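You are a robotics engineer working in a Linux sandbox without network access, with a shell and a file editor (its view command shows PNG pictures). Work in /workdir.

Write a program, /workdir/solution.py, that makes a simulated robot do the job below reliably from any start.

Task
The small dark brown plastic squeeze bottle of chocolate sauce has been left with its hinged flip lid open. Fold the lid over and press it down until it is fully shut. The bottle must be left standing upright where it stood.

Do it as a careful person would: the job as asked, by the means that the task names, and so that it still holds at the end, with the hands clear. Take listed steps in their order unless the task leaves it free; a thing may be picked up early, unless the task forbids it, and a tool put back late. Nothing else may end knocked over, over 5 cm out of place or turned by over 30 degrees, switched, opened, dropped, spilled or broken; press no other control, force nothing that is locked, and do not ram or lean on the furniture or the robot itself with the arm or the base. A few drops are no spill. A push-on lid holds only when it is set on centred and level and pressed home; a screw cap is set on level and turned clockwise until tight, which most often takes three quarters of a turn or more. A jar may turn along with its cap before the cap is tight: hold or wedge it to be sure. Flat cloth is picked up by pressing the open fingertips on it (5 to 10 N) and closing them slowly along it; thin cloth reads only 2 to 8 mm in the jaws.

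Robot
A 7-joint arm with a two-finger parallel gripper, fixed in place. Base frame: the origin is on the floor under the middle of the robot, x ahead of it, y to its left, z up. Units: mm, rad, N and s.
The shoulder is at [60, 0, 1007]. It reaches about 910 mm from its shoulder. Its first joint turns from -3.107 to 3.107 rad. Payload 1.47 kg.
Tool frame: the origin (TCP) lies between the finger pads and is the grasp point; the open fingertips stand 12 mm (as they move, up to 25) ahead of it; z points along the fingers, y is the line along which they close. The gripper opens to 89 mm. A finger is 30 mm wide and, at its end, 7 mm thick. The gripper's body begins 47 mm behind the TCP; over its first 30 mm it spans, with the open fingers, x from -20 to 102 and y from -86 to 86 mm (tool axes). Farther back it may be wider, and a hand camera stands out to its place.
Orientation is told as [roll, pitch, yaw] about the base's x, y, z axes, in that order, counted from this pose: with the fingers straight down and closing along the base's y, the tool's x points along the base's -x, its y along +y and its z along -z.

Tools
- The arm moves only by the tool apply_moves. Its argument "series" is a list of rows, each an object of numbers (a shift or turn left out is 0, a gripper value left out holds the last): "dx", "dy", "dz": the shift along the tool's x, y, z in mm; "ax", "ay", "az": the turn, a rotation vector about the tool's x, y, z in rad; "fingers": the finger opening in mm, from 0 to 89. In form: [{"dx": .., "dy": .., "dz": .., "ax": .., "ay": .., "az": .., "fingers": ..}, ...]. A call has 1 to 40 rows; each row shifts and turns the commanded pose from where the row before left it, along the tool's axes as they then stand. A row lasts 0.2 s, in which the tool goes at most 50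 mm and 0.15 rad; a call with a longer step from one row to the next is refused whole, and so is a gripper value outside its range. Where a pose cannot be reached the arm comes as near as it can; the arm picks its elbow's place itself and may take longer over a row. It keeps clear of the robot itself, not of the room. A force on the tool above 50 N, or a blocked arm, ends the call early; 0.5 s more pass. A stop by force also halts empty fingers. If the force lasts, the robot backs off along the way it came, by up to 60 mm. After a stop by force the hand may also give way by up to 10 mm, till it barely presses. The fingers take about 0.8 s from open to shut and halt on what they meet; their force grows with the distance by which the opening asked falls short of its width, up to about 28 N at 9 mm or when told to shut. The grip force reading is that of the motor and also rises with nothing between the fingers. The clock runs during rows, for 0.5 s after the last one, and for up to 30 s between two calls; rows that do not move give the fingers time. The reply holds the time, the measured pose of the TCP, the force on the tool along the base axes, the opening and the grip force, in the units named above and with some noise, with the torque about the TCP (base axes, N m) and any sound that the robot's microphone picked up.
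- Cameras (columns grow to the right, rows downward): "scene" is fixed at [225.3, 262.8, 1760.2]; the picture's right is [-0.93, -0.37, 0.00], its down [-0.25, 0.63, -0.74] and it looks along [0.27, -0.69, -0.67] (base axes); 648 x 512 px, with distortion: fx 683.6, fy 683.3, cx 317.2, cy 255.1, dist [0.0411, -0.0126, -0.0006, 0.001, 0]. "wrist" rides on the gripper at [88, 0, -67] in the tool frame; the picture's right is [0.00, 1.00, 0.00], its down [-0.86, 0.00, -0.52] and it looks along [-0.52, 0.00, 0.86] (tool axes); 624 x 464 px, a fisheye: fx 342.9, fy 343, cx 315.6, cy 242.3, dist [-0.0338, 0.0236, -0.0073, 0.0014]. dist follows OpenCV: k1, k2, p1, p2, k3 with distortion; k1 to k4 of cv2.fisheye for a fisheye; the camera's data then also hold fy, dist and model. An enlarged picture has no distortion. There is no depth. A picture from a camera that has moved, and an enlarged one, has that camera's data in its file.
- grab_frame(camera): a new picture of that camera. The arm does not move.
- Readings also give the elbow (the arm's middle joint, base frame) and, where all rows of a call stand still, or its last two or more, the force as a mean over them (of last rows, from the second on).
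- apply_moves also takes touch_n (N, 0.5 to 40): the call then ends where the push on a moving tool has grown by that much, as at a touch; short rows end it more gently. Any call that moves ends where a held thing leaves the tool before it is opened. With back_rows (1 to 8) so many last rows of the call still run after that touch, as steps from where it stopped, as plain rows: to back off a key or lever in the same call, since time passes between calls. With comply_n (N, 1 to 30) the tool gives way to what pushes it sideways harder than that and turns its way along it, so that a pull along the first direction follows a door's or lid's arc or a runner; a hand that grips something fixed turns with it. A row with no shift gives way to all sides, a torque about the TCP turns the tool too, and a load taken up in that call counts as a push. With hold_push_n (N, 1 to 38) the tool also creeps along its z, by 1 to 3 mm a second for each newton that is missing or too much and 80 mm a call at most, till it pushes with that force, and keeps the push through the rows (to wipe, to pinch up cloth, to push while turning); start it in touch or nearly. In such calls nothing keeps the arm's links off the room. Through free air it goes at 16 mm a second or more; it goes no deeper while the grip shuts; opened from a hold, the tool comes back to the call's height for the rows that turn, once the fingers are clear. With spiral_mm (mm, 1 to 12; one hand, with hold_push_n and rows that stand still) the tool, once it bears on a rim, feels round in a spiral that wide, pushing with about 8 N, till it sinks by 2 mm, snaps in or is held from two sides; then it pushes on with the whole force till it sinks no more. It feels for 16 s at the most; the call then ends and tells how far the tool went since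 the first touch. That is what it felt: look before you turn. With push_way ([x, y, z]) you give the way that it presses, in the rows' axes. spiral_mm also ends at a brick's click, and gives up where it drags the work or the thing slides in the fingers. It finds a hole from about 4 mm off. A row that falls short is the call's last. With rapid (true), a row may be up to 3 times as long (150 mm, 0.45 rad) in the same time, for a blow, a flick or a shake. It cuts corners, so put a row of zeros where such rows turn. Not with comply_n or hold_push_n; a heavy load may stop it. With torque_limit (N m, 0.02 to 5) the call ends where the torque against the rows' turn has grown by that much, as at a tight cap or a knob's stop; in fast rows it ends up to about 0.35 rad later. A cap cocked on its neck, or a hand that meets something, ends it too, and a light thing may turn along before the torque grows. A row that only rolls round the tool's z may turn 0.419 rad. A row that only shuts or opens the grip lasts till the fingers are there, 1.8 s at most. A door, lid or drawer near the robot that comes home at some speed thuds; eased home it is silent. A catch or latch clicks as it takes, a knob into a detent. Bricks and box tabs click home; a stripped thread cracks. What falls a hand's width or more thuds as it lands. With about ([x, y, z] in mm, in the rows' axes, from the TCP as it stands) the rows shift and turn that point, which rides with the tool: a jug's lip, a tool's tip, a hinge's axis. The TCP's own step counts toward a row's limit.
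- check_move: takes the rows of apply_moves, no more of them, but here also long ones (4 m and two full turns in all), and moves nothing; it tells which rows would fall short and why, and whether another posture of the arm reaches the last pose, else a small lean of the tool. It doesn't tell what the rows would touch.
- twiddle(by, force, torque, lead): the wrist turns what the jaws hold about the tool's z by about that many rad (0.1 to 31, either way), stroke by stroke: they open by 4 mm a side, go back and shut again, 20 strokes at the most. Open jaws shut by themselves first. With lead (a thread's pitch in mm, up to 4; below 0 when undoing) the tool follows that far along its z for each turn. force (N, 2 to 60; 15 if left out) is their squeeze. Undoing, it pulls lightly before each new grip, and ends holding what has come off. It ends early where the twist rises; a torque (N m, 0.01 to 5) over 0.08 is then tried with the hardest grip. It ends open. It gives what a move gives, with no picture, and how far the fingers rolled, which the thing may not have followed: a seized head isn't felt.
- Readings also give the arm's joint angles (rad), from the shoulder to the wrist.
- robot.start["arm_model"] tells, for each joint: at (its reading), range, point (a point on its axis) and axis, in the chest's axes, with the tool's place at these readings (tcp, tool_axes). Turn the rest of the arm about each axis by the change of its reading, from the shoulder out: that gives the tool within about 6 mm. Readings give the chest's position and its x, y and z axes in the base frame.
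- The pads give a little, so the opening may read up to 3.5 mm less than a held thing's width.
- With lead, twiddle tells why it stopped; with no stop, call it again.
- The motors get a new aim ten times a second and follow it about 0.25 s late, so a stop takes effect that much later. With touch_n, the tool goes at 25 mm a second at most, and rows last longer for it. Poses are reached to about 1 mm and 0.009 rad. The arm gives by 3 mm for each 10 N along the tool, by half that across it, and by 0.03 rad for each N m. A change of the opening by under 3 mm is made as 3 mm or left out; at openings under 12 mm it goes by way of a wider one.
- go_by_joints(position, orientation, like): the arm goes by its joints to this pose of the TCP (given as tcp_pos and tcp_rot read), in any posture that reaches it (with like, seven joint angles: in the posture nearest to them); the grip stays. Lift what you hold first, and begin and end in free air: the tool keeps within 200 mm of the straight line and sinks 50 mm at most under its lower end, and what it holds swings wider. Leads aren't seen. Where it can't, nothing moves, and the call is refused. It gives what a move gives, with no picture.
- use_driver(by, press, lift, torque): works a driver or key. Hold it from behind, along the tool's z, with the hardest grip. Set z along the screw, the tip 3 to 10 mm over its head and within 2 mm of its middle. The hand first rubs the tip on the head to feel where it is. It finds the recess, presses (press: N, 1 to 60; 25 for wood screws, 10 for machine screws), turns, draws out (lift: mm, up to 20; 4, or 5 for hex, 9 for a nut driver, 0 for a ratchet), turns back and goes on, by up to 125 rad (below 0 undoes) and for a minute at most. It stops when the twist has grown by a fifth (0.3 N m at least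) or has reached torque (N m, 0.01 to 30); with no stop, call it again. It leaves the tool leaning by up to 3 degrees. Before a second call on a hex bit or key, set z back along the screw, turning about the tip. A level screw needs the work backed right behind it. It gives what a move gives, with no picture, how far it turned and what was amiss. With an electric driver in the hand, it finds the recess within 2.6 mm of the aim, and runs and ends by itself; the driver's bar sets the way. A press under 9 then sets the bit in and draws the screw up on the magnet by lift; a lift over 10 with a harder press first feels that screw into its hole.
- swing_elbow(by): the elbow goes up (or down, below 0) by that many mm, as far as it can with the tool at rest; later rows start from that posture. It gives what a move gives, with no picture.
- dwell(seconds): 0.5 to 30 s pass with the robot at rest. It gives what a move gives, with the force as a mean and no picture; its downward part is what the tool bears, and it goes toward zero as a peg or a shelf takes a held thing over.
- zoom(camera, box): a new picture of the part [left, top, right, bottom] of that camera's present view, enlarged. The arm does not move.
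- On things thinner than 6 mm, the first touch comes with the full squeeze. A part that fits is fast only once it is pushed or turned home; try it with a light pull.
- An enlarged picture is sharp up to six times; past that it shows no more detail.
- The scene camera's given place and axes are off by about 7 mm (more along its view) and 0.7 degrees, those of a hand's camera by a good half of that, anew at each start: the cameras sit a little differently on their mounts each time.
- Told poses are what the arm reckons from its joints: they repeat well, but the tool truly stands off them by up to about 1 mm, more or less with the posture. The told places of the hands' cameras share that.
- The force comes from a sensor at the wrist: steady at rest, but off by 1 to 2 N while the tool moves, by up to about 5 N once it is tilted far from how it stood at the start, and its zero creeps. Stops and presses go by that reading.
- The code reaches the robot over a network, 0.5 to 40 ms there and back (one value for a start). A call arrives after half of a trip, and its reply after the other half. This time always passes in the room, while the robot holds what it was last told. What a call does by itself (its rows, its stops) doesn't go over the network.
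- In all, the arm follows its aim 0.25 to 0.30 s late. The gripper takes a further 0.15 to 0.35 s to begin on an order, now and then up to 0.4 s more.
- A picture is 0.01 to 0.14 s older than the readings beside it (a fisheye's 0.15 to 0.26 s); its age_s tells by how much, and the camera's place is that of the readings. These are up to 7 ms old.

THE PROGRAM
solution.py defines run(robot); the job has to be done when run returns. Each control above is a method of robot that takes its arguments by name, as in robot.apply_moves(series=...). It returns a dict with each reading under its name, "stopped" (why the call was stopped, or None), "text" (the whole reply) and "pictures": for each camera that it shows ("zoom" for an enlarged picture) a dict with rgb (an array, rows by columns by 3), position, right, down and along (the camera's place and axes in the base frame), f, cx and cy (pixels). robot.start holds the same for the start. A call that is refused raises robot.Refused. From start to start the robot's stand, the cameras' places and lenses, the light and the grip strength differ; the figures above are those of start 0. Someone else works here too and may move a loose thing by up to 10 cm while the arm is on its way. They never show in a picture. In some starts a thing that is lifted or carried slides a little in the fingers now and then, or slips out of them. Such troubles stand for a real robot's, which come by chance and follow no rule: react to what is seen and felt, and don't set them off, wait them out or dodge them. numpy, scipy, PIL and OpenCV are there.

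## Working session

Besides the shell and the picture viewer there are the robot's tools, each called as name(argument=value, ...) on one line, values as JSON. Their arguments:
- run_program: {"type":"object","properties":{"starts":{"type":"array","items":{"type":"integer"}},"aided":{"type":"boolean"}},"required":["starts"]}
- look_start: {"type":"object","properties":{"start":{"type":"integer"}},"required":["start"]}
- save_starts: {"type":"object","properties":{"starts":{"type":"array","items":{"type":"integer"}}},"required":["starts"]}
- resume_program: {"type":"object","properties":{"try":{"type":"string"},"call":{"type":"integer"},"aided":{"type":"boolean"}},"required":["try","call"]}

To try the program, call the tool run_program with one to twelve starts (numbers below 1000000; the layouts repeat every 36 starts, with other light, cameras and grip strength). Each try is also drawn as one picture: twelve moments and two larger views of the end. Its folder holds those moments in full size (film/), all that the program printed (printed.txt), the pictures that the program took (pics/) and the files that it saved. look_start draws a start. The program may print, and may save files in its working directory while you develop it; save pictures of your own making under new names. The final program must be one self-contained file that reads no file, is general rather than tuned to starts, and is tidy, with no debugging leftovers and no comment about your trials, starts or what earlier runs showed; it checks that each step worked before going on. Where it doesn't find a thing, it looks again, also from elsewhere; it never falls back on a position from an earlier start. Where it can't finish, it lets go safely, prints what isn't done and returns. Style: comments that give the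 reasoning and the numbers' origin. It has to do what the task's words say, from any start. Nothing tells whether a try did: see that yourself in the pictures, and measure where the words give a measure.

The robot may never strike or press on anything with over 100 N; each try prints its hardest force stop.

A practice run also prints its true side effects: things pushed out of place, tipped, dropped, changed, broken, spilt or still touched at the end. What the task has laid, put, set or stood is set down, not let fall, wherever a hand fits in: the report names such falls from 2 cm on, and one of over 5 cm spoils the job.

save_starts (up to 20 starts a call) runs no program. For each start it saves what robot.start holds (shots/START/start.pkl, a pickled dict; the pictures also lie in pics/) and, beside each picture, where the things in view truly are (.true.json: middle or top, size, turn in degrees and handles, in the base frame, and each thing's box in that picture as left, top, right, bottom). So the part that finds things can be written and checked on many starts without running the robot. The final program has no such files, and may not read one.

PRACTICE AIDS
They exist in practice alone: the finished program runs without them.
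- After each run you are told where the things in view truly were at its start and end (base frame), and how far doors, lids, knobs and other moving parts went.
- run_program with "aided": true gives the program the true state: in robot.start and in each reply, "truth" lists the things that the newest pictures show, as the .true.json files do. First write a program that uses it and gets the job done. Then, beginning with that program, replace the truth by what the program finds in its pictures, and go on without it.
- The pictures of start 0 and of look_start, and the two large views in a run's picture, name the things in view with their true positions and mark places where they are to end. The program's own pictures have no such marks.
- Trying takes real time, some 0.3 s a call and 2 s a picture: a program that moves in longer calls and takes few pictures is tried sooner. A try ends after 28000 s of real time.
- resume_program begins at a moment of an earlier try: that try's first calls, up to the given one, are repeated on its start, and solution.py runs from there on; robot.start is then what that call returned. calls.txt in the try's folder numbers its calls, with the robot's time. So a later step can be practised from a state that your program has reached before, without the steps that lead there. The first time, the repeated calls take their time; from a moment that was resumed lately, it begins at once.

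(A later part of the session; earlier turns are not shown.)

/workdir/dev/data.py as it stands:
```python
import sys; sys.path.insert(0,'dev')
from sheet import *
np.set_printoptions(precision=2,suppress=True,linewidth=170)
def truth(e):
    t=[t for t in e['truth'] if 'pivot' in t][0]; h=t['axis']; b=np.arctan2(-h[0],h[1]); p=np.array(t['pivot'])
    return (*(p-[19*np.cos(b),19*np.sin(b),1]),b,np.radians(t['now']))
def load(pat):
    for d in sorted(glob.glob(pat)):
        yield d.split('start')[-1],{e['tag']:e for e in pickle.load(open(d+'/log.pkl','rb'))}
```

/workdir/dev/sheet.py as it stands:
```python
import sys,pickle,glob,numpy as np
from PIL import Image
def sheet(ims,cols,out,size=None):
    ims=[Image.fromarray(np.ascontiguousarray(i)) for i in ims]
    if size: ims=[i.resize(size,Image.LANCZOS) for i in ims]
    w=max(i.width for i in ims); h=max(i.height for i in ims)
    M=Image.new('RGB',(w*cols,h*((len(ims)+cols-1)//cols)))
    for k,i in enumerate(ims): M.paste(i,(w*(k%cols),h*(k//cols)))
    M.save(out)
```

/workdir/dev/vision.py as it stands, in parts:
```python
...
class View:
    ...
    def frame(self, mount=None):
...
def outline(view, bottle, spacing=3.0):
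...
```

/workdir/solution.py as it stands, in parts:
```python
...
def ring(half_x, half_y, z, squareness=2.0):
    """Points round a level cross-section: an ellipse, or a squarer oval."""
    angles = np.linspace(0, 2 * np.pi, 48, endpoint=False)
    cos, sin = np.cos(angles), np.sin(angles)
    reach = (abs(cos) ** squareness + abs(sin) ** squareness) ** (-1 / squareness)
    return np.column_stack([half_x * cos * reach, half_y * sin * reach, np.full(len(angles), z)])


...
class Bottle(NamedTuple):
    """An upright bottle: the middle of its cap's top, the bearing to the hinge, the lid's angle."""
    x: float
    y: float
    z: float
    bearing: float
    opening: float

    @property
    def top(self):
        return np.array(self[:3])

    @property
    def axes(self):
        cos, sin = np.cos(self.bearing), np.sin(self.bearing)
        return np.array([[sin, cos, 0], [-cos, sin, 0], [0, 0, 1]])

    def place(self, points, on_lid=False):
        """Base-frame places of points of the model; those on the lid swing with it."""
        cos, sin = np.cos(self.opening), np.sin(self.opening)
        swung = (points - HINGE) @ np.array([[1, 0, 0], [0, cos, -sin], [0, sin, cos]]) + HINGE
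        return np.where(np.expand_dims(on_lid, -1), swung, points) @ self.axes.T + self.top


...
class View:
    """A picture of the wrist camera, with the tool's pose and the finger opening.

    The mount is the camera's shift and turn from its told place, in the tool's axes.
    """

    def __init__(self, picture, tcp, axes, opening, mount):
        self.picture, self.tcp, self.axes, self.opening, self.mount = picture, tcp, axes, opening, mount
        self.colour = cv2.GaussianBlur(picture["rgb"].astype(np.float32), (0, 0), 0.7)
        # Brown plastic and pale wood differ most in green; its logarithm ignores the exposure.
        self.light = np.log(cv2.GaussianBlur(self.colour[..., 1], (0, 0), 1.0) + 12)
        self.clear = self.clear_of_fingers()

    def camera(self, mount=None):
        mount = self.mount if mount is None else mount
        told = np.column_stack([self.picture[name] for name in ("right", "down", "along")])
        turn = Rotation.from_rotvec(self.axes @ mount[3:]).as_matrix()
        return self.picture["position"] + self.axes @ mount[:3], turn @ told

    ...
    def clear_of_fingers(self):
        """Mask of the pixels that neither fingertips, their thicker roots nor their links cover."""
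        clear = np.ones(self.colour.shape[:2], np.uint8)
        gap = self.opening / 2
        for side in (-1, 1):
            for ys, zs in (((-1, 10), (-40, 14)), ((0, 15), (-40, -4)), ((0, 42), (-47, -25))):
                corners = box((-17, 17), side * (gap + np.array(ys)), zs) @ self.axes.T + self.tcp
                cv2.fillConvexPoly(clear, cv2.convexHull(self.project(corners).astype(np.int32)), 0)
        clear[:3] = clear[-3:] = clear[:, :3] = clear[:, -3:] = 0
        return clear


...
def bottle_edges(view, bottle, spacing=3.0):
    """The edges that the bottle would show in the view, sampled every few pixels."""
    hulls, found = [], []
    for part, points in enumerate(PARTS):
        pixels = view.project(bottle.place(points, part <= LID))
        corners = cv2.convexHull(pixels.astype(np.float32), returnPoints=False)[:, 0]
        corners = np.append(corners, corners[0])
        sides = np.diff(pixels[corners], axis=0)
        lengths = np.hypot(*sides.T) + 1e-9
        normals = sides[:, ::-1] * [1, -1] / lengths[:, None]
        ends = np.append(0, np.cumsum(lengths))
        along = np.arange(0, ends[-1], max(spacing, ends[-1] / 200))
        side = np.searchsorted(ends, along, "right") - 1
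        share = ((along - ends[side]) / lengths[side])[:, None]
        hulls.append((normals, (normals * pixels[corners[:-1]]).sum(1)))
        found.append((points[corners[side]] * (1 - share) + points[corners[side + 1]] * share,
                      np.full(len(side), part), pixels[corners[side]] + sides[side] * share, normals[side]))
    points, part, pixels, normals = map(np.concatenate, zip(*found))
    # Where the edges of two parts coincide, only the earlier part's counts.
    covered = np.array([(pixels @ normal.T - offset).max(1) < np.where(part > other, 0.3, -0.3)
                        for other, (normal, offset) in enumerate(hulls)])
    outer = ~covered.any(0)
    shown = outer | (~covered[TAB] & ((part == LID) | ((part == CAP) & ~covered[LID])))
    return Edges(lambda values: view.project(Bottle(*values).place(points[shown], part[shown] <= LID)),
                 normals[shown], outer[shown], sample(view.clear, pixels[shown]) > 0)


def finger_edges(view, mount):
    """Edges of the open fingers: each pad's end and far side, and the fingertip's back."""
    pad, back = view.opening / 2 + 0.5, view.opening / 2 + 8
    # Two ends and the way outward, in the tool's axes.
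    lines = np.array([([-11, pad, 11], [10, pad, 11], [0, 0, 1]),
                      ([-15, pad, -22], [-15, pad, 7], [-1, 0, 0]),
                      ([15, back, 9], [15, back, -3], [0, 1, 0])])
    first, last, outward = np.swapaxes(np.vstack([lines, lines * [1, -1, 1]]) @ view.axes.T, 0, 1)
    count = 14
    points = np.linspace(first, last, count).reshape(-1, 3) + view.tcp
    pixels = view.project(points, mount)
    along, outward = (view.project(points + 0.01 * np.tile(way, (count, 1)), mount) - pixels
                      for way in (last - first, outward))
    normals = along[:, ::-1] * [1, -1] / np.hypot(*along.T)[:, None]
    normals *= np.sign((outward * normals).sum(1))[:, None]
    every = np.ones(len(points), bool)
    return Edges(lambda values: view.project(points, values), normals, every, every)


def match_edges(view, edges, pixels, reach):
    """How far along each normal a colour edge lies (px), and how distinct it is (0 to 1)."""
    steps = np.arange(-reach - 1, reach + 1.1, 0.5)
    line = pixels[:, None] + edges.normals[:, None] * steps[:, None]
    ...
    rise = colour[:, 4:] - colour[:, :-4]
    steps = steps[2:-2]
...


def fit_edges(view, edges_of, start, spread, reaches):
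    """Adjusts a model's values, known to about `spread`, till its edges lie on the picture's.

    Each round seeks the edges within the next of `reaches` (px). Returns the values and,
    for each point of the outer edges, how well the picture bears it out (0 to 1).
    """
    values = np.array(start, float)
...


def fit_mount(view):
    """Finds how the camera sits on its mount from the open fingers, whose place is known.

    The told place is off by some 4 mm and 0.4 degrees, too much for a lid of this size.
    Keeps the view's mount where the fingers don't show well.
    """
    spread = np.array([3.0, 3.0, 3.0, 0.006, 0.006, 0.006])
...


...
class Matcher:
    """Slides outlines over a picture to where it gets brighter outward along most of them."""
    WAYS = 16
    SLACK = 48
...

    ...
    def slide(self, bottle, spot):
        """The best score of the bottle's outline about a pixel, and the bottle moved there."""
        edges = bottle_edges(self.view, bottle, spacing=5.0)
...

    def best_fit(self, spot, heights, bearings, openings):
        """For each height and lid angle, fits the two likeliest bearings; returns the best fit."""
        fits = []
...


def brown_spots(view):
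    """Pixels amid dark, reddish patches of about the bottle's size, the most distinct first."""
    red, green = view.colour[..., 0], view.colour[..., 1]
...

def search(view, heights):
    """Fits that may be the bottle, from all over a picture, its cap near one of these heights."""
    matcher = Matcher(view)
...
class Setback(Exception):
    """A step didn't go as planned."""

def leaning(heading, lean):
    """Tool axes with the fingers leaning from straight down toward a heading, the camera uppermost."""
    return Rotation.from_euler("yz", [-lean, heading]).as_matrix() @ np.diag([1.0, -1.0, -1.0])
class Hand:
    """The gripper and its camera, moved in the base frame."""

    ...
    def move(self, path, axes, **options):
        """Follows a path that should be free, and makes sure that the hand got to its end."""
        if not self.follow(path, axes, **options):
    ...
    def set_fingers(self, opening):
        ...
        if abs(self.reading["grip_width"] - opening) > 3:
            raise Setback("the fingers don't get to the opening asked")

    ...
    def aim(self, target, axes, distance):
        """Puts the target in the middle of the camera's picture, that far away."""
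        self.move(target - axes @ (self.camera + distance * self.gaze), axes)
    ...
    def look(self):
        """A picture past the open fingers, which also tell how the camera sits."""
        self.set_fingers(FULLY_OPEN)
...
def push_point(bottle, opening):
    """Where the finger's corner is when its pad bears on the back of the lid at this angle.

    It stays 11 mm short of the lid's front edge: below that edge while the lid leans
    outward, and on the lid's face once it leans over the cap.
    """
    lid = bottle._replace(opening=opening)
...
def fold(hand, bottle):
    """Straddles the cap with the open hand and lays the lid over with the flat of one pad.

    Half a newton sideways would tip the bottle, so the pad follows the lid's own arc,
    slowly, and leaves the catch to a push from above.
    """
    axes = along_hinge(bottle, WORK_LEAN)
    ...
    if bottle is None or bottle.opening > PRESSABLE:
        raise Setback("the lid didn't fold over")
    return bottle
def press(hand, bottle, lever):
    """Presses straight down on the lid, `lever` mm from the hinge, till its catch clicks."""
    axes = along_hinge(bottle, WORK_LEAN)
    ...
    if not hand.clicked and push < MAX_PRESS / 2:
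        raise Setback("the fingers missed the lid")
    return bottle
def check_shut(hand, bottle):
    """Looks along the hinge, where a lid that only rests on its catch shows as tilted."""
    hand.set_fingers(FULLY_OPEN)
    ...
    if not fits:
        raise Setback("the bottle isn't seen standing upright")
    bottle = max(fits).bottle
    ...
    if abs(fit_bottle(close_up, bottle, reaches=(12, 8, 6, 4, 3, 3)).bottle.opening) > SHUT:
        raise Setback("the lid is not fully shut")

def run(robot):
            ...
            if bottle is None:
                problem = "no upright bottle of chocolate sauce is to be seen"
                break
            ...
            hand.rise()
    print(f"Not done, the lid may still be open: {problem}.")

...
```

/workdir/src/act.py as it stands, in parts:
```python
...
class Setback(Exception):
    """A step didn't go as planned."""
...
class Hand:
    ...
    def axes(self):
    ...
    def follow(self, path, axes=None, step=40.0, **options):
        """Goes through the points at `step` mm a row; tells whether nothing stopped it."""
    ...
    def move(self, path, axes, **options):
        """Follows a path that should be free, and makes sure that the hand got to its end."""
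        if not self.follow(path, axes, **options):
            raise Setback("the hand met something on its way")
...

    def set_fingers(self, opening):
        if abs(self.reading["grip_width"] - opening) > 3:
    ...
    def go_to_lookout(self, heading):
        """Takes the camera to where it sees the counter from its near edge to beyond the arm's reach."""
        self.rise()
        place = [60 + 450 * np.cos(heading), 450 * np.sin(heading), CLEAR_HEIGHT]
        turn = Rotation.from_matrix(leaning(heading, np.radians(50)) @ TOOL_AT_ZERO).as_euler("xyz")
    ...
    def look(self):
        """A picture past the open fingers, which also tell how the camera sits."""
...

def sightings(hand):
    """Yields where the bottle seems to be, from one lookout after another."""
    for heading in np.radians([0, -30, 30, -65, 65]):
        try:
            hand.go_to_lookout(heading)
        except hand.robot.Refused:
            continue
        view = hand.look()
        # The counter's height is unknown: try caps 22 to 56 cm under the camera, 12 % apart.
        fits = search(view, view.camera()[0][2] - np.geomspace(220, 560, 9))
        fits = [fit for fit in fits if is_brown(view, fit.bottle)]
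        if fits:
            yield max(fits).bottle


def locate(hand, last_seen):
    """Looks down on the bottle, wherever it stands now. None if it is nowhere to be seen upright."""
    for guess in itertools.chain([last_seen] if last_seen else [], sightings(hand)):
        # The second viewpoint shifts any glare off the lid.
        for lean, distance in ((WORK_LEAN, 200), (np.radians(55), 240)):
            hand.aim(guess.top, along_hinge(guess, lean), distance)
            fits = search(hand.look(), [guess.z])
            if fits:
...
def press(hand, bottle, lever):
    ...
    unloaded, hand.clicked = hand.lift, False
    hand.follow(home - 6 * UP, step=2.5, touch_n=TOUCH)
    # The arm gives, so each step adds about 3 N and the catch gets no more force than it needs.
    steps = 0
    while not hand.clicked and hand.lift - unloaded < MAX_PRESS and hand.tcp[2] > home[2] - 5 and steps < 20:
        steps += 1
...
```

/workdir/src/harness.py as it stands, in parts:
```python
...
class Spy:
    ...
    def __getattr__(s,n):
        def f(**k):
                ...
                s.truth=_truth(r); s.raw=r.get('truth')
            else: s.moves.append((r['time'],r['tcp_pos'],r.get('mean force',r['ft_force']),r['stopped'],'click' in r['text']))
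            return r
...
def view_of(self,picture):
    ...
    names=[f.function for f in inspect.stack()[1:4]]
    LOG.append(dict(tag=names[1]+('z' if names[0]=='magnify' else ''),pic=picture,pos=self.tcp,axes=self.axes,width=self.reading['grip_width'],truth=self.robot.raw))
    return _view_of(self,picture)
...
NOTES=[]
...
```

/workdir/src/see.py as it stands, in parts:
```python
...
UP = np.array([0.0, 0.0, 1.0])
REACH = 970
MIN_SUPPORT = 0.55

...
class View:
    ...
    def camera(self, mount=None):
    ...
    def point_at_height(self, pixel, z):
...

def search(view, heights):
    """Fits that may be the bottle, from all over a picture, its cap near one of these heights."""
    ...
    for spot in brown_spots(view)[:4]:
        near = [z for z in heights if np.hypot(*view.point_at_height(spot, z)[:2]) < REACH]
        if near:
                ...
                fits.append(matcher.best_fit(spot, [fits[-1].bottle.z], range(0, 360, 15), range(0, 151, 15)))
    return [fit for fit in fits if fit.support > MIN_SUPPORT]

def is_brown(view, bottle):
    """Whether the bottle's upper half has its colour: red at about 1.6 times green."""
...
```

View /tmp/a.png

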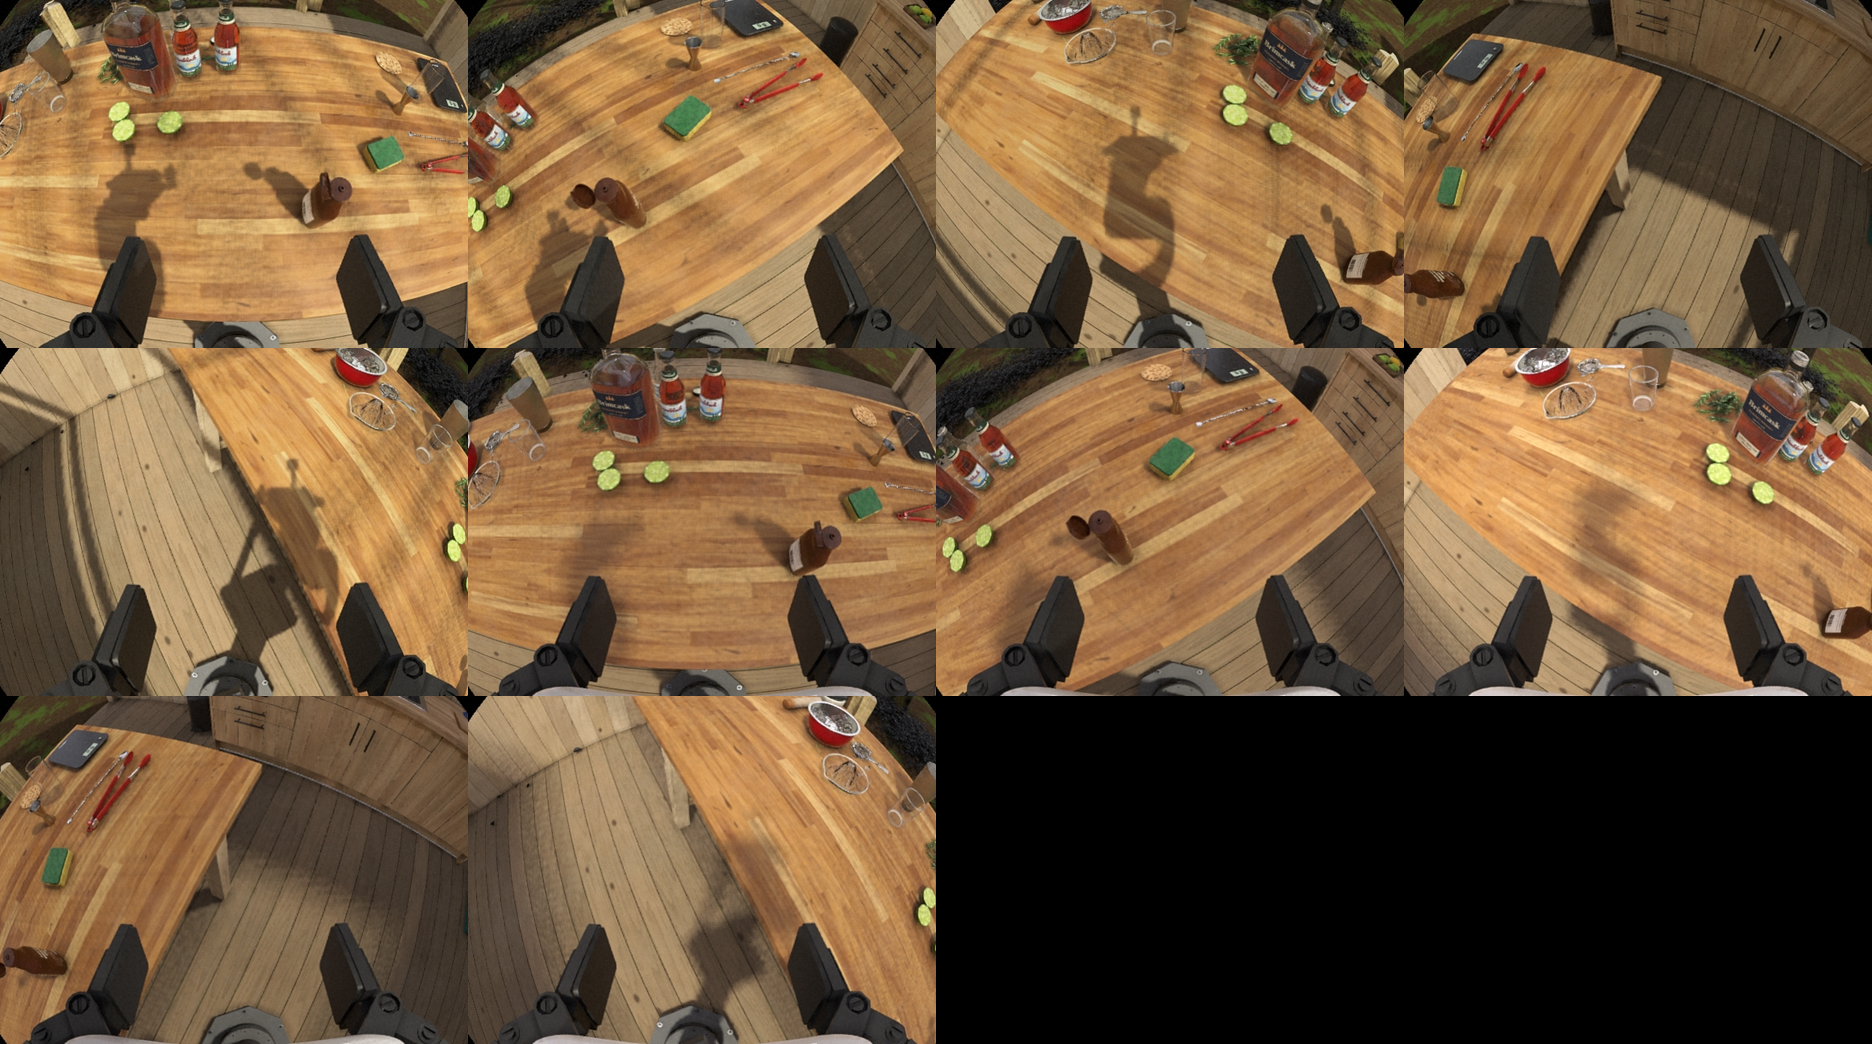

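```bash
cd /workdir; python - <<'EOF'
s=open('src/act.py').read()
i=s.index('        if not self.follow(path, axes, **options):'); j=s.index('    def set_fingers')
s=s[:i]+'''        goal = np.atleast_2d(path)[-1]
        # Rows are relative, so a long way can end some millimetres off; a second go mends that.
        for way in (path, goal):
            if not self.follow(way, axes, **options):
                raise Setback("the hand met something on its way")
            if np.linalg.norm(self.tcp - goal) < 3 and Rotation.from_matrix(self.axes.T @ axes).magnitude() < 0.04:
                return
        raise Setback("the arm can't reach the bottle")

'''+s[j:]
i=s.index('def sightings'); j=s.index('def locate')
s=s[:i]+'''def sightings(hand):
    """Yields where the bottle seems to be, from one lookout after another."""
    for heading in np.radians([0, -30, 30, -15, 15, -45, 45]):
        try:
            hand.go_to_lookout(heading)
            view = hand.look()
            # The counter's height is unknown: try caps 22 to 56 cm under the camera, 12 % apart.
            fits = search(view, view.camera()[0][2] - np.geomspace(220, 560, 9))
            fits = [fit for fit in fits if is_brown(view, fit.bottle)]
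            if fits:
                # The hand goes down only to what a second look, head on, shows at that height too.
                glimpse = max(fits).bottle
                hand.go_to_lookout(np.arctan2(glimpse.y, glimpse.x - SHOULDER_X))
                fits = search(hand.look(), [glimpse.z])
                fits = [fit for fit in fits if abs(fit.bottle.z - glimpse.z) < 40]
        except hand.robot.Refused:
            continue
        if fits:
            yield max(fits).bottle


'''+s[j:]
s=s.replace("place = [60 + 450","place = [SHOULDER_X + 450")
s=s.replace("home - 6 * UP","home - 10 * UP").replace("home[2] - 5","home[2] - 9")
open('src/act.py','w').write(s)
s=open('src/see.py').read()
s=s.replace("REACH = 970\n","SHOULDER_X = 60.0\nREACH = 910.0\n")
s=s.replace("def search(view","""def in_reach(point):
    return np.hypot(point[0] - SHOULDER_X, point[1]) < REACH


def search(view""")
s=s.replace("if np.hypot(*view.point_at_height(spot, z)[:2]) < REACH]","if in_reach(view.point_at_height(spot, z))]")
s=s.replace("if fit.support > MIN_SUPPORT]","if fit.support > MIN_SUPPORT and in_reach(fit.bottle)]")
open('src/see.py','w').write(s)
EOF
cat > src/h_fake.py <<'EOF'
# acts as if the bottle had been moved: falsifies one estimate, at a stage that depends on the start
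STATE={}
def prepare(robot):
    rng=np.random.default_rng(int(robot.start['pictures']['wrist']['rgb'].astype(int).sum()))
    STATE['stage']=int(rng.integers(3)); a=rng.uniform(0,2*np.pi); STATE['d']=rng.choice([25,60,100])*np.array([np.cos(a),np.sin(a)])
def wrong(b,stage):
    if STATE['stage']!=stage: return b
    STATE['stage']=None; NOTES.append(f"FAKE{stage} {np.round(STATE['d'])}"); return b._replace(x=b.x+STATE['d'][0],y=b.y+STATE['d'][1])
_sightings,_fold,_press=sightings,fold,press
def sightings(hand):
    for b in _sightings(hand): yield wrong(b,0)
def fold(hand,b): return _fold(hand,wrong(b,1))
def press(hand,b,l): return _press(hand,wrong(b,2),l)
EOF
cat src/see.py src/act.py src/harness.py src/h_fake.py > solution.py
```

```text
(no output)
```

run_program(starts=[30,31,32,33,34,35,36,37], aided=true)

```text
start 30: the program ran to its end; ended at 76 s after 39 calls; force stops 0; side effects: none; picture: runs/016_start30/film.png
truly, at the start (base frame, mm): chocolate sauce bottle flip lid middle [620.0, -219.0, 1083.0], turned to 120.0 degrees (shut 0.0, open 150.0); chocolate sauce bottle middle [620.0, -250.0, 983.0], turned 0.0 degrees
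truly, at the end (base frame, mm): chocolate sauce bottle flip lid middle [620.0, -251.0, 1071.0], turned to -0.0 degrees (shut 0.0, open 150.0); chocolate sauce bottle middle [620.0, -250.0, 983.0], turned 0.0 degrees; sponge middle [750.0, -450.0, 916.0]
truly, parts that move: chocolate sauce bottle flip lid turns from 0 (shut) to 150 (open) degrees: 120 at the start, -0 to 120 on the way, -0 at the end
Setback: the bottle isn't where it was seen.
Done: the lid is shut and the bottle stands upright.
sight 0.77 [-3.4 2.9 2.9 0.4 -2.1]@120.0 | sight 0.82 [-1.0 -0.2 -2.3 -0.9 -0.4]@120.0 | locat 0.75 [-0.2 -0.4 -3.1 0.7 1.1]@120.0 | fold 0.91 [-0.7 -0.6 -1.1 -0.0 -0.4]@120.0 | fold 0.89 [-0.7 -0.3 -1.2 0.2 -0.2]@120.0 | locat 0.75 [-1.7 -0.4 2.2 0.8 0.8]@17.6 | FAKE2 [ 14. -99.] | press 0.11 [10.6 -98.1 17.5 21.5 -11.8]@17.6 | locat 0.75 [-1.6 -0.2 2.9 0.7 0.9]@17.6 | press 0.90 [-1.1 -0.7 -0.8 -0.1 2.9]@17.6 | check 0.83 [-0.2 0.2 -1.1 -0.1 1.8]@-0.0 | checkz 0.57 [-0.8 -0.2 -0.2 0.2 -0.1]@-0.0

start 31: the program ran to its end; ended at 72 s after 36 calls; force stops 0; side effects: none; picture: runs/016_start31/film.png
truly, at the start (base frame, mm): chocolate sauce bottle flip lid middle [620.0, -169.0, 1083.0], turned to 120.0 degrees (shut 0.0, open 150.0)
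truly, at the end (base frame, mm): chocolate sauce bottle flip lid middle [620.0, -201.0, 1071.0], turned to -0.0 degrees (shut 0.0, open 150.0); chocolate sauce bottle middle [620.0, -200.0, 983.0], turned 0.0 degrees; sponge middle [750.0, -400.0, 916.0]
truly, parts that move: chocolate sauce bottle flip lid turns from 0 (shut) to 150 (open) degrees: 120 at the start, 0 to 120 on the way, -0 at the end
Setback: the bottle isn't where it was seen.
Done: the lid is shut and the bottle stands upright.
sight 0.72 [2.2 2.6 -1.3 2.0 -4.4]@120.0 | sight 0.80 [6.0 -1.5 -8.5 -0.4 2.6]@120.0 | locat 0.84 [1.0 0.4 -0.8 0.6 -0.4]@120.0 | fold 0.87 [1.0 0.2 -1.1 0.7 -1.3]@120.0 | fold 0.86 [0.5 -0.2 -1.3 0.6 -0.8]@120.0 | locat 0.75 [0.4 0.4 0.8 0.2 1.0]@16.6 | FAKE2 [18. 17.] | press 0.22 [20.1 18.3 -38.1 -9.8 -8.6]@16.6 | locat 0.74 [0.7 0.4 0.7 -0.2 1.3]@16.6 | press 0.89 [1.2 0.1 -0.8 -1.5 1.9]@16.6 | check 0.81 [1.9 -0.8 -1.0 -0.9 1.2]@-0.0 | checkz 0.53 [-0.1 0.0 1.1 0.2 -0.4]@-0.0

start 32: the program ran to its end; ended at 78 s after 37 calls; force stops 0; side effects: none; picture: runs/016_start32/film.png
truly, at the start (base frame, mm): chocolate sauce bottle flip lid middle [620.0, -169.0, 1083.0], turned to 120.0 degrees (shut 0.0, open 150.0)
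truly, at the end (base frame, mm): chocolate sauce bottle flip lid middle [620.0, -201.0, 1071.0], turned to -0.0 degrees (shut 0.0, open 150.0); chocolate sauce bottle middle [620.0, -200.0, 983.0], turned 0.0 degrees; sponge middle [750.0, -400.0, 916.0]
truly, parts that move: chocolate sauce bottle flip lid turns from 0 (shut) to 150 (open) degrees: 120 at the start, -0 to 120 on the way, -0 at the end
Setback: the bottle isn't where it was seen.
Done: the lid is shut and the bottle stands upright.
sight 0.74 [-2.1 2.7 3.7 0.7 -0.6]@120.0 | sight 0.85 [0.8 -0.5 -4.4 -0.8 0.5]@120.0 | locat 0.92 [-0.3 0.1 -1.3 -0.5 0.3]@120.0 | FAKE1 [-36. -93.] | fold 0.07 [-43.6 -89.9 -11.5 4.5 -3.6]@120.0 | locat 0.93 [-0.3 -0.3 -1.2 -0.5 -0.0]@120.0 | fold 0.94 [-0.4 0.0 -0.8 0.3 -0.4]@120.0 | fold 0.92 [-0.1 -0.2 -0.7 0.3 -0.0]@120.0 | locat 0.80 [-0.6 -0.3 0.7 -0.5 3.8]@17.6 | press 0.93 [-0.1 -0.1 -0.3 -0.1 1.8]@17.6 | check 0.90 [-0.2 0.2 -0.1 0.8 0.3]@-0.0 | checkz 0.62 [-0.6 -0.4 -0.1 -0.1 0.2]@-0.0

start 33: the program ran to its end; ended at 76 s after 38 calls; force stops 0; side effects: none; picture: runs/016_start33/film.png
truly, at the start (base frame, mm): chocolate sauce bottle flip lid middle [620.0, -169.0, 1083.0], turned to 120.0 degrees (shut 0.0, open 150.0)
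truly, at the end (base frame, mm): chocolate sauce bottle flip lid middle [620.0, -201.0, 1071.0], turned to -0.0 degrees (shut 0.0, open 150.0); chocolate sauce bottle middle [620.0, -200.0, 983.0], turned 0.0 degrees; sponge middle [750.0, -400.0, 916.0]
truly, parts that move: chocolate sauce bottle flip lid turns from 0 (shut) to 150 (open) degrees: 120 at the start, -0 to 120 on the way, -0 at the end
Setback: the bottle isn't where it was seen.
Done: the lid is shut and the bottle stands upright.
sight 0.66 [1.2 4.3 3.3 1.9 -4.9]@120.0 | sight 0.83 [5.3 -1.3 -5.7 -1.0 2.2]@120.0 | locat 0.89 [1.0 0.4 -0.2 0.4 -0.2]@120.0 | FAKE1 [ 38. -47.] | fold 0.18 [40.9 -39.6 -12.4 7.6 -2.5]@120.0 | locat 0.88 [1.6 0.3 -0.5 0.9 -0.4]@120.0 | fold 0.92 [1.4 0.6 -0.3 0.8 -0.9]@120.0 | fold 0.85 [0.5 0.2 -0.4 0.6 -0.6]@120.0 | locat 0.76 [1.0 -0.2 0.9 -1.0 2.4]@18.3 | press 0.85 [1.2 0.3 0.9 -0.3 1.9]@18.3 | check 0.88 [2.0 0.4 -0.6 -0.5 1.3]@-0.0 | checkz 0.55 [-0.1 -0.3 1.5 0.1 -0.4]@-0.0

start 34: the program ran to its end; ended at 62 s after 31 calls; force stops 0; side effects: none; picture: runs/016_start34/film.png
truly, at the start (base frame, mm): chocolate sauce bottle flip lid middle [620.0, -169.0, 1083.0], turned to 120.0 degrees (shut 0.0, open 150.0)
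truly, at the end (base frame, mm): chocolate sauce bottle flip lid middle [620.0, -201.0, 1071.0], turned to -0.0 degrees (shut 0.0, open 150.0); chocolate sauce bottle middle [620.0, -200.0, 983.0], turned 0.0 degrees; sponge middle [750.0, -400.0, 916.0]
truly, parts that move: chocolate sauce bottle flip lid turns from 0 (shut) to 150 (open) degrees: 120 at the start, -0 to 120 on the way, -0 at the end
Done: the lid is shut and the bottle stands upright.
sight 0.71 [-1.0 7.2 2.6 2.0 -4.9]@120.0 | sight 0.83 [4.5 1.6 -8.4 -0.7 1.3]@120.0 | FAKE0 [-15.  58.] | locat 0.75 [0.7 1.3 -2.7 -0.1 -0.3]@120.0 | fold 0.91 [0.5 2.3 -0.9 0.4 -1.5]@120.0 | fold 0.88 [0.1 1.5 -1.2 0.6 -1.2]@120.0 | locat 0.76 [-0.2 1.9 0.8 -0.1 0.9]@16.7 | press 0.91 [0.4 1.7 0.1 -1.1 -0.5]@16.7 | check 0.82 [0.9 1.1 -0.9 -0.8 1.1]@-0.0 | checkz 0.53 [-0.5 1.6 0.2 0.3 -0.4]@-0.0

start 35: the program ran to its end; ended at 73 s after 37 calls; force stops 0; side effects: none; picture: runs/016_start35/film.png
truly, at the start (base frame, mm): chocolate sauce bottle flip lid middle [620.0, -169.0, 1083.0], turned to 120.0 degrees (shut 0.0, open 150.0)
truly, at the end (base frame, mm): chocolate sauce bottle flip lid middle [620.0, -201.0, 1071.0], turned to 0.0 degrees (shut 0.0, open 150.0); chocolate sauce bottle middle [620.0, -200.0, 983.0], turned 0.0 degrees; sponge middle [750.0, -400.0, 916.0]
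truly, parts that move: chocolate sauce bottle flip lid turns from 0 (shut) to 150 (open) degrees: 120 at the start, 0 to 120 on the way, 0 at the end
Setback: the bottle isn't where it was seen.
Done: the lid is shut and the bottle stands upright.
sight 0.65 [1.6 -0.3 -3.8 -0.0 -0.9]@120.0 | sight 0.77 [3.7 0.3 -6.7 -0.4 1.5]@120.0 | locat 0.81 [0.6 -0.2 0.7 0.2 -0.8]@120.0 | FAKE1 [-4. 60.] | fold 0.10 [-11.9 60.1 1.1 -7.5 11.0]@120.0 | locat 0.81 [0.5 -0.0 -0.2 0.7 -0.6]@120.0 | fold 0.87 [0.4 -0.0 0.1 0.4 -1.3]@120.0 | fold 0.87 [0.1 -0.3 -0.2 0.6 -0.6]@120.0 | locat 0.75 [0.0 -0.2 0.8 -1.3 3.7]@14.4 | press 0.87 [0.3 -0.5 0.5 0.1 3.7]@14.4 | check 0.76 [0.2 -0.2 0.1 -0.4 1.0]@0.0 | checkz 0.53 [-0.6 -0.8 0.7 0.0 -0.4]@0.0

start 36: the program ran to its end; ended at 74 s after 36 calls; force stops 0; side effects: none; picture: runs/016_start36/film.png
truly, at the start (base frame, mm): chocolate sauce bottle flip lid middle [670.0, -169.0, 1083.0], turned to 120.0 degrees (shut 0.0, open 150.0)
truly, at the end (base frame, mm): chocolate sauce bottle flip lid middle [670.0, -201.0, 1071.0], turned to -0.0 degrees (shut 0.0, open 150.0); chocolate sauce bottle middle [670.0, -200.0, 983.0], turned 0.0 degrees; sponge middle [800.0, -400.0, 916.0]
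truly, parts that move: chocolate sauce bottle flip lid turns from 0 (shut) to 150 (open) degrees: 120 at the start, 0 to 120 on the way, -0 at the end
Setback: the bottle isn't where it was seen.
Done: the lid is shut and the bottle stands upright.
sight 0.80 [-0.1 0.6 -4.3 -0.5 -0.7]@120.0 | sight 0.85 [1.4 1.7 -4.7 -1.3 -0.9]@120.0 | locat 0.89 [-0.0 0.4 -1.5 -0.3 0.1]@120.0 | fold 0.92 [-0.0 0.4 -1.4 0.3 -0.9]@120.0 | fold 0.88 [0.0 0.2 -0.7 0.3 -0.7]@120.0 | locat 0.73 [-0.8 1.0 2.0 0.3 0.3]@17.1 | FAKE2 [59. 12.] | press 0.15 [55.3 19.5 -13.5 21.5 12.4]@17.1 | locat 0.73 [-0.7 0.9 4.2 2.1 -6.6]@17.1 | press 0.91 [-0.1 0.8 -0.6 -0.0 1.5]@17.1 | check 0.88 [0.3 0.5 -1.0 -0.6 1.7]@-0.0 | checkz 0.58 [-0.2 0.0 0.0 0.2 -0.3]@-0.0

start 37: the program ran to its end; ended at 71 s after 36 calls; force stops 0; side effects: none; picture: runs/016_start37/film.png
truly, at the start (base frame, mm): chocolate sauce bottle flip lid middle [670.0, -219.0, 1083.0], turned to 120.0 degrees (shut 0.0, open 150.0)
truly, at the end (base frame, mm): chocolate sauce bottle flip lid middle [670.0, -251.0, 1071.0], turned to -0.0 degrees (shut 0.0, open 150.0); chocolate sauce bottle middle [670.0, -250.0, 983.0], turned 0.0 degrees; sponge middle [800.0, -450.0, 916.0]
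truly, parts that move: chocolate sauce bottle flip lid turns from 0 (shut) to 150 (open) degrees: 120 at the start, -0 to 120 on the way, -0 at the end
Done: the lid is shut and the bottle stands upright.
sight 0.87 [-0.5 2.2 1.8 0.6 -1.6]@120.0 | sight 0.84 [1.7 -0.1 -2.8 -0.6 0.5]@120.0 | FAKE0 [-10. -23.] | locat 0.82 [0.3 0.3 -1.3 -0.1 0.7]@120.0 | fold 0.93 [-0.2 -0.1 -1.0 0.3 -0.7]@120.0 | fold 0.90 [0.2 -0.5 -0.9 0.3 -0.1]@120.0 | locat 0.76 [-0.2 -0.7 0.6 0.8 3.0]@18.3 | press 0.94 [0.2 -0.3 -0.2 -0.5 2.4]@18.3 | check 0.85 [-0.5 -0.5 -0.4 0.7 0.1]@-0.0 | checkz 0.58 [-0.9 -0.8 -0.1 0.2 -0.4]@-0.0
```

```bash
cd /workdir; cat > src/final.py <<'EOF'
"""Folds the flip lid of the chocolate sauce bottle over and presses it shut.

The wrist camera finds the bottle by fitting the outline of a shape model to
its pictures. One pad of the open hand lays the lid over, the shut fingertips
press it down till its catch clicks, and a look along the hinge checks that it
lies level. The bottle is never gripped, and is measured anew before each touch.

Lengths are in mm, angles in rad and forces in N; places are in the base frame.
"""

import itertools
from typing import Callable, NamedTuple

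import cv2
import numpy as np
from numpy.lib.stride_tricks import sliding_window_view
from scipy.ndimage import map_coordinates, maximum_filter
from scipy.spatial.transform import Rotation

UP = np.array([0.0, 0.0, 1.0])

# From the robot's description.
SHOULDER_X = 60.0
REACH = 910.0
FULLY_OPEN = 89
TOOL_AT_ZERO = np.diag([-1.0, 1.0, -1.0])  # the tool's axes at roll, pitch and yaw zero


# --- The bottle's shape -------------------------------------------------------
# The sizes are measured from enlarged pictures of it. Its own frame lies in the
# middle of the cap's top, with x along the hinge, y toward the hinge and z up.

CAP_RADIUS = 19.0
HINGE = np.array([0.0, 19.3, 1.8])
LID_TOP = 8.2


def ring(half_x, half_y, z, squareness=2.0):
    """Points round a level cross-section: an ellipse, or a squarer oval."""
    angles = np.linspace(0, 2 * np.pi, 48, endpoint=False)
    cos, sin = np.cos(angles), np.sin(angles)
    radius = (abs(cos) ** squareness + abs(sin) ** squareness) ** (-1 / squareness)
    return np.column_stack([half_x * cos * radius, half_y * sin * radius, np.full(len(angles), z)])


def box(xs, ys, zs):
    """The corners of a box."""
    return np.array(list(itertools.product(xs, ys, zs)), float)


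# Convex parts, in the order in which they hide each other from above: thumb tab,
# lid, cap, neck and body. The first two swing about the hinge and are given shut.
TAB, LID, CAP = range(3)
PARTS = [
    box((-6.9, 6.9), (-17, -22.4), (2.1, 4.2)),
    np.vstack([ring(CAP_RADIUS, CAP_RADIUS, 0), ring(18.3, 18.3, LID_TOP)]),
    np.vstack([ring(CAP_RADIUS, CAP_RADIUS, 0), ring(CAP_RADIUS, CAP_RADIUS, -13.5)]),
    np.vstack([ring(19.5, 18, -18), ring(26, 18.7, -37, 2.2)]),
    np.vstack([ring(26, 18.7, -37, 2.2), ring(34.5, 22, -56, 2.6),
               ring(35.5, 21, -161, 2.6), ring(32.5, 18, -166, 2.6)]),
]


class Bottle(NamedTuple):
    """An upright bottle: the middle of its cap's top, the bearing to the hinge, the lid's angle."""
    x: float
    y: float
    z: float
    bearing: float
    opening: float

    @property
    def top(self):
        return np.array(self[:3])

    @property
    def axes(self):
        cos, sin = np.cos(self.bearing), np.sin(self.bearing)
        return np.array([[sin, cos, 0], [-cos, sin, 0], [0, 0, 1]])

    def place(self, points, on_lid=False):
        """Where points of the model are; those on the lid swing with it."""
        cos, sin = np.cos(self.opening), np.sin(self.opening)
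        swung = (points - HINGE) @ np.array([[1, 0, 0], [0, cos, -sin], [0, sin, cos]]) + HINGE
        return np.where(np.expand_dims(on_lid, -1), swung, points) @ self.axes.T + self.top


# --- Fitting models to pictures -----------------------------------------------

class View:
    """A picture of the wrist camera, with the tool's pose and the finger opening.

    The mount is the camera's shift and turn from its told place, in the tool's axes.
    """

    def __init__(self, picture, tcp, axes, opening, mount):
        self.picture, self.tcp, self.axes, self.opening, self.mount = picture, tcp, axes, opening, mount
        self.colour = cv2.GaussianBlur(picture["rgb"].astype(np.float32), (0, 0), 0.7)
        # Brown plastic and pale wood differ most in green; its logarithm ignores the exposure.
        self.light = np.log(cv2.GaussianBlur(self.colour[..., 1], (0, 0), 1.0) + 12)
        self.clear = self.clear_of_fingers()

    def camera(self, mount=None):
        """The camera's corrected place and axes."""
        mount = self.mount if mount is None else mount
        told = np.column_stack([self.picture[name] for name in ("right", "down", "along")])
        turn = Rotation.from_rotvec(self.axes @ mount[3:]).as_matrix()
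        return self.picture["position"] + self.axes @ mount[:3], turn @ told

    def project(self, points, mount=None):
        """The (column, row) pixels of points, in a fisheye picture or an enlarged one."""
        position, axes = self.camera(mount)
        x, y, z = ((points - position) @ axes).T
        lens = self.picture
        if lens.get("model") == "fisheye":
            off_axis = np.hypot(x, y) + 1e-9
            angle = np.arctan2(off_axis, z)
            scale = angle * np.polyval([*lens["dist"][3::-1], 1], angle ** 2) / off_axis
        else:
            scale = 1 / z
        return np.stack([lens["cx"] + lens["f"] * x * scale,
                         lens["cy"] + lens.get("fy", lens["f"]) * y * scale], -1)

    def point_at_height(self, pixel, z):
        """Where the ray of a fisheye pixel comes down to that height."""
        lens = self.picture
        matrix = np.array([[lens["f"], 0, lens["cx"]], [0, lens["fy"], lens["cy"]], [0, 0, 1]])
        flat = cv2.fisheye.undistortPoints(np.array([[pixel]], float), matrix, np.array(lens["dist"][:4]))
        position, axes = self.camera()
        ray = axes @ [*flat[0, 0], 1]
        return position + ray * (z - position[2]) / min(ray[2], -1e-3)

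    def clear_of_fingers(self):
        """Mask of the pixels that neither fingertips, their thicker roots nor their links cover."""
        clear = np.ones(self.light.shape, np.uint8)
        for side in (-1, 1):
            for ys, zs in (((-1, 10), (-40, 14)), ((0, 15), (-40, -4)), ((0, 42), (-47, -25))):
                corners = box((-17, 17), side * (self.opening / 2 + np.array(ys)), zs) @ self.axes.T + self.tcp
                cv2.fillConvexPoly(clear, cv2.convexHull(self.project(corners).astype(np.int32)), 0)
        clear[:3] = clear[-3:] = clear[:, :3] = clear[:, -3:] = 0
        return clear


def sample(image, pixels):
    """Interpolated values of a one-channel image at an array of (column, row) pixels."""
    return map_coordinates(image, [pixels[..., 1], pixels[..., 0]], order=1, mode="nearest")


class Edges(NamedTuple):
    """Points on a model's edges; the outer ones border on the background."""
    pixels_for: Callable  # from the model's values to the points' pixels
    normals: np.ndarray
    outer: np.ndarray
    in_sight: np.ndarray


def bottle_edges(view, bottle, spacing=3.0):
    """The edges that the bottle would show in the view, sampled every few pixels."""
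    hulls, found = [], []
    for part, points in enumerate(PARTS):
        pixels = view.project(bottle.place(points, part <= LID))
        corners = cv2.convexHull(pixels.astype(np.float32), returnPoints=False)[:, 0]
        corners = np.append(corners, corners[0])
        sides = np.diff(pixels[corners], axis=0)
        lengths = np.hypot(*sides.T) + 1e-9
        normals = sides[:, ::-1] * [1, -1] / lengths[:, None]
        ends = np.append(0, np.cumsum(lengths))
        along = np.arange(0, ends[-1], max(spacing, ends[-1] / 200))
        side = np.searchsorted(ends, along, "right") - 1
        share = ((along - ends[side]) / lengths[side])[:, None]
        hulls.append((normals, (normals * pixels[corners[:-1]]).sum(1)))
        found.append((points[corners[side]] * (1 - share) + points[corners[side + 1]] * share,
                      np.full(len(side), part), pixels[corners[side]] + sides[side] * share, normals[side]))
    points, part, pixels, normals = map(np.concatenate, zip(*found))
    # Where the edges of two parts coincide, only the earlier part's counts.
    covered = np.array([(pixels @ normal.T - offset).max(1) < np.where(part > other, 0.3, -0.3)
                        for other, (normal, offset) in enumerate(hulls)])
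    outer = ~covered.any(0)
    shown = outer | (~covered[TAB] & ((part == LID) | ((part == CAP) & ~covered[LID])))
    return Edges(lambda values: view.project(Bottle(*values).place(points[shown], part[shown] <= LID)),
                 normals[shown], outer[shown], sample(view.clear, pixels[shown]) > 0)


def finger_edges(view, mount):
    """Edges of the open fingers: each pad's end and far side, and the fingertip's back."""
    pad, back = view.opening / 2 + 0.5, view.opening / 2 + 8
    # Two ends and the way outward, in the tool's axes; a finger is 30 wide and its pad ends at 11.
    lines = np.array([([-11, pad, 11], [10, pad, 11], [0, 0, 1]),
                      ([-15, pad, -22], [-15, pad, 7], [-1, 0, 0]),
                      ([15, back, 9], [15, back, -3], [0, 1, 0])])
    first, last, outward = np.swapaxes(np.vstack([lines, lines * [1, -1, 1]]) @ view.axes.T, 0, 1)
    count = 14
    points = np.linspace(first, last, count).reshape(-1, 3) + view.tcp
    pixels = view.project(points, mount)
    along, outward = (view.project(points + 0.01 * np.tile(way, (count, 1)), mount) - pixels
                      for way in (last - first, outward))
    normals = along[:, ::-1] * [1, -1] / np.hypot(*along.T)[:, None]
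    normals *= np.sign((outward * normals).sum(1))[:, None]
    every = np.ones(len(points), bool)
    return Edges(lambda values: view.project(points, values), normals, every, every)


def match_edges(view, edges, pixels, reach):
    """How far along each normal a colour edge lies (px), and how distinct it is (0 to 1)."""
    steps = np.arange(-reach - 1, reach + 1.1, 0.5)
    line = pixels[:, None] + edges.normals[:, None] * steps[:, None]
    colour = np.stack([sample(view.colour[..., channel], line) for channel in range(3)], -1)
    rise = colour[:, 4:] - colour[:, :-4]
    steps = steps[2:-2]
    strength = np.linalg.norm(rise, axis=2)
    # Bottle and fingers are darker than what lies behind them.
    strength[edges.outer[:, None] & (rise[..., 1] < 0)] = 0
    contrast = strength / (colour[:, 2:-2].mean(2) + 20)
    best = np.argmax(contrast * np.exp(-0.5 * (steps / reach) ** 2), axis=1)
    peak = strength ** 4 * (abs(steps - steps[best, None]) <= 1.5) + 1e-9
    offsets = (peak * steps).sum(1) / peak.sum(1)
    # A change of 40 % within two pixels is well beyond that of wood grain, and counts in full.
    return offsets, np.clip(contrast[np.arange(len(best)), best] / 0.4, 0, 1) * edges.in_sight


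def fit_edges(view, edges_of, guess, spread, reaches):
    """Adjusts a model's values, known to about `spread`, till its edges lie on the picture's.

    Each round seeks the edges within the next of `reaches` (px). Returns the values and,
    for each point of the outer edges, how well the picture bears it out (0 to 1).
    """
    values = np.array(guess, float)
    for reach in reaches:
        edges = edges_of(values)
        pixels = edges.pixels_for(values)
        offsets, trust = match_edges(view, edges, pixels, reach)
        slopes = np.column_stack([((edges.pixels_for(values + nudge) - pixels) * edges.normals).sum(1) / 1e-3
                                  for nudge in np.diag(spread) * 1e-3])
        step = np.zeros(len(values))
        for _ in range(6):
            # Cauchy weights keep shadows, glare and grain from pulling the fit.
            weights = trust / (1 + ((offsets - slopes @ step) / max(0.6, reach / 4)) ** 2)
            step = np.linalg.solve(slopes.T * weights @ slopes + np.eye(len(values)),
                                   slopes.T @ (weights * offsets) + (guess - values) / spread)
        values += step * spread
    return values, (trust * (abs(offsets - slopes @ step) < 1.2))[edges.outer]


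def fit_mount(view):
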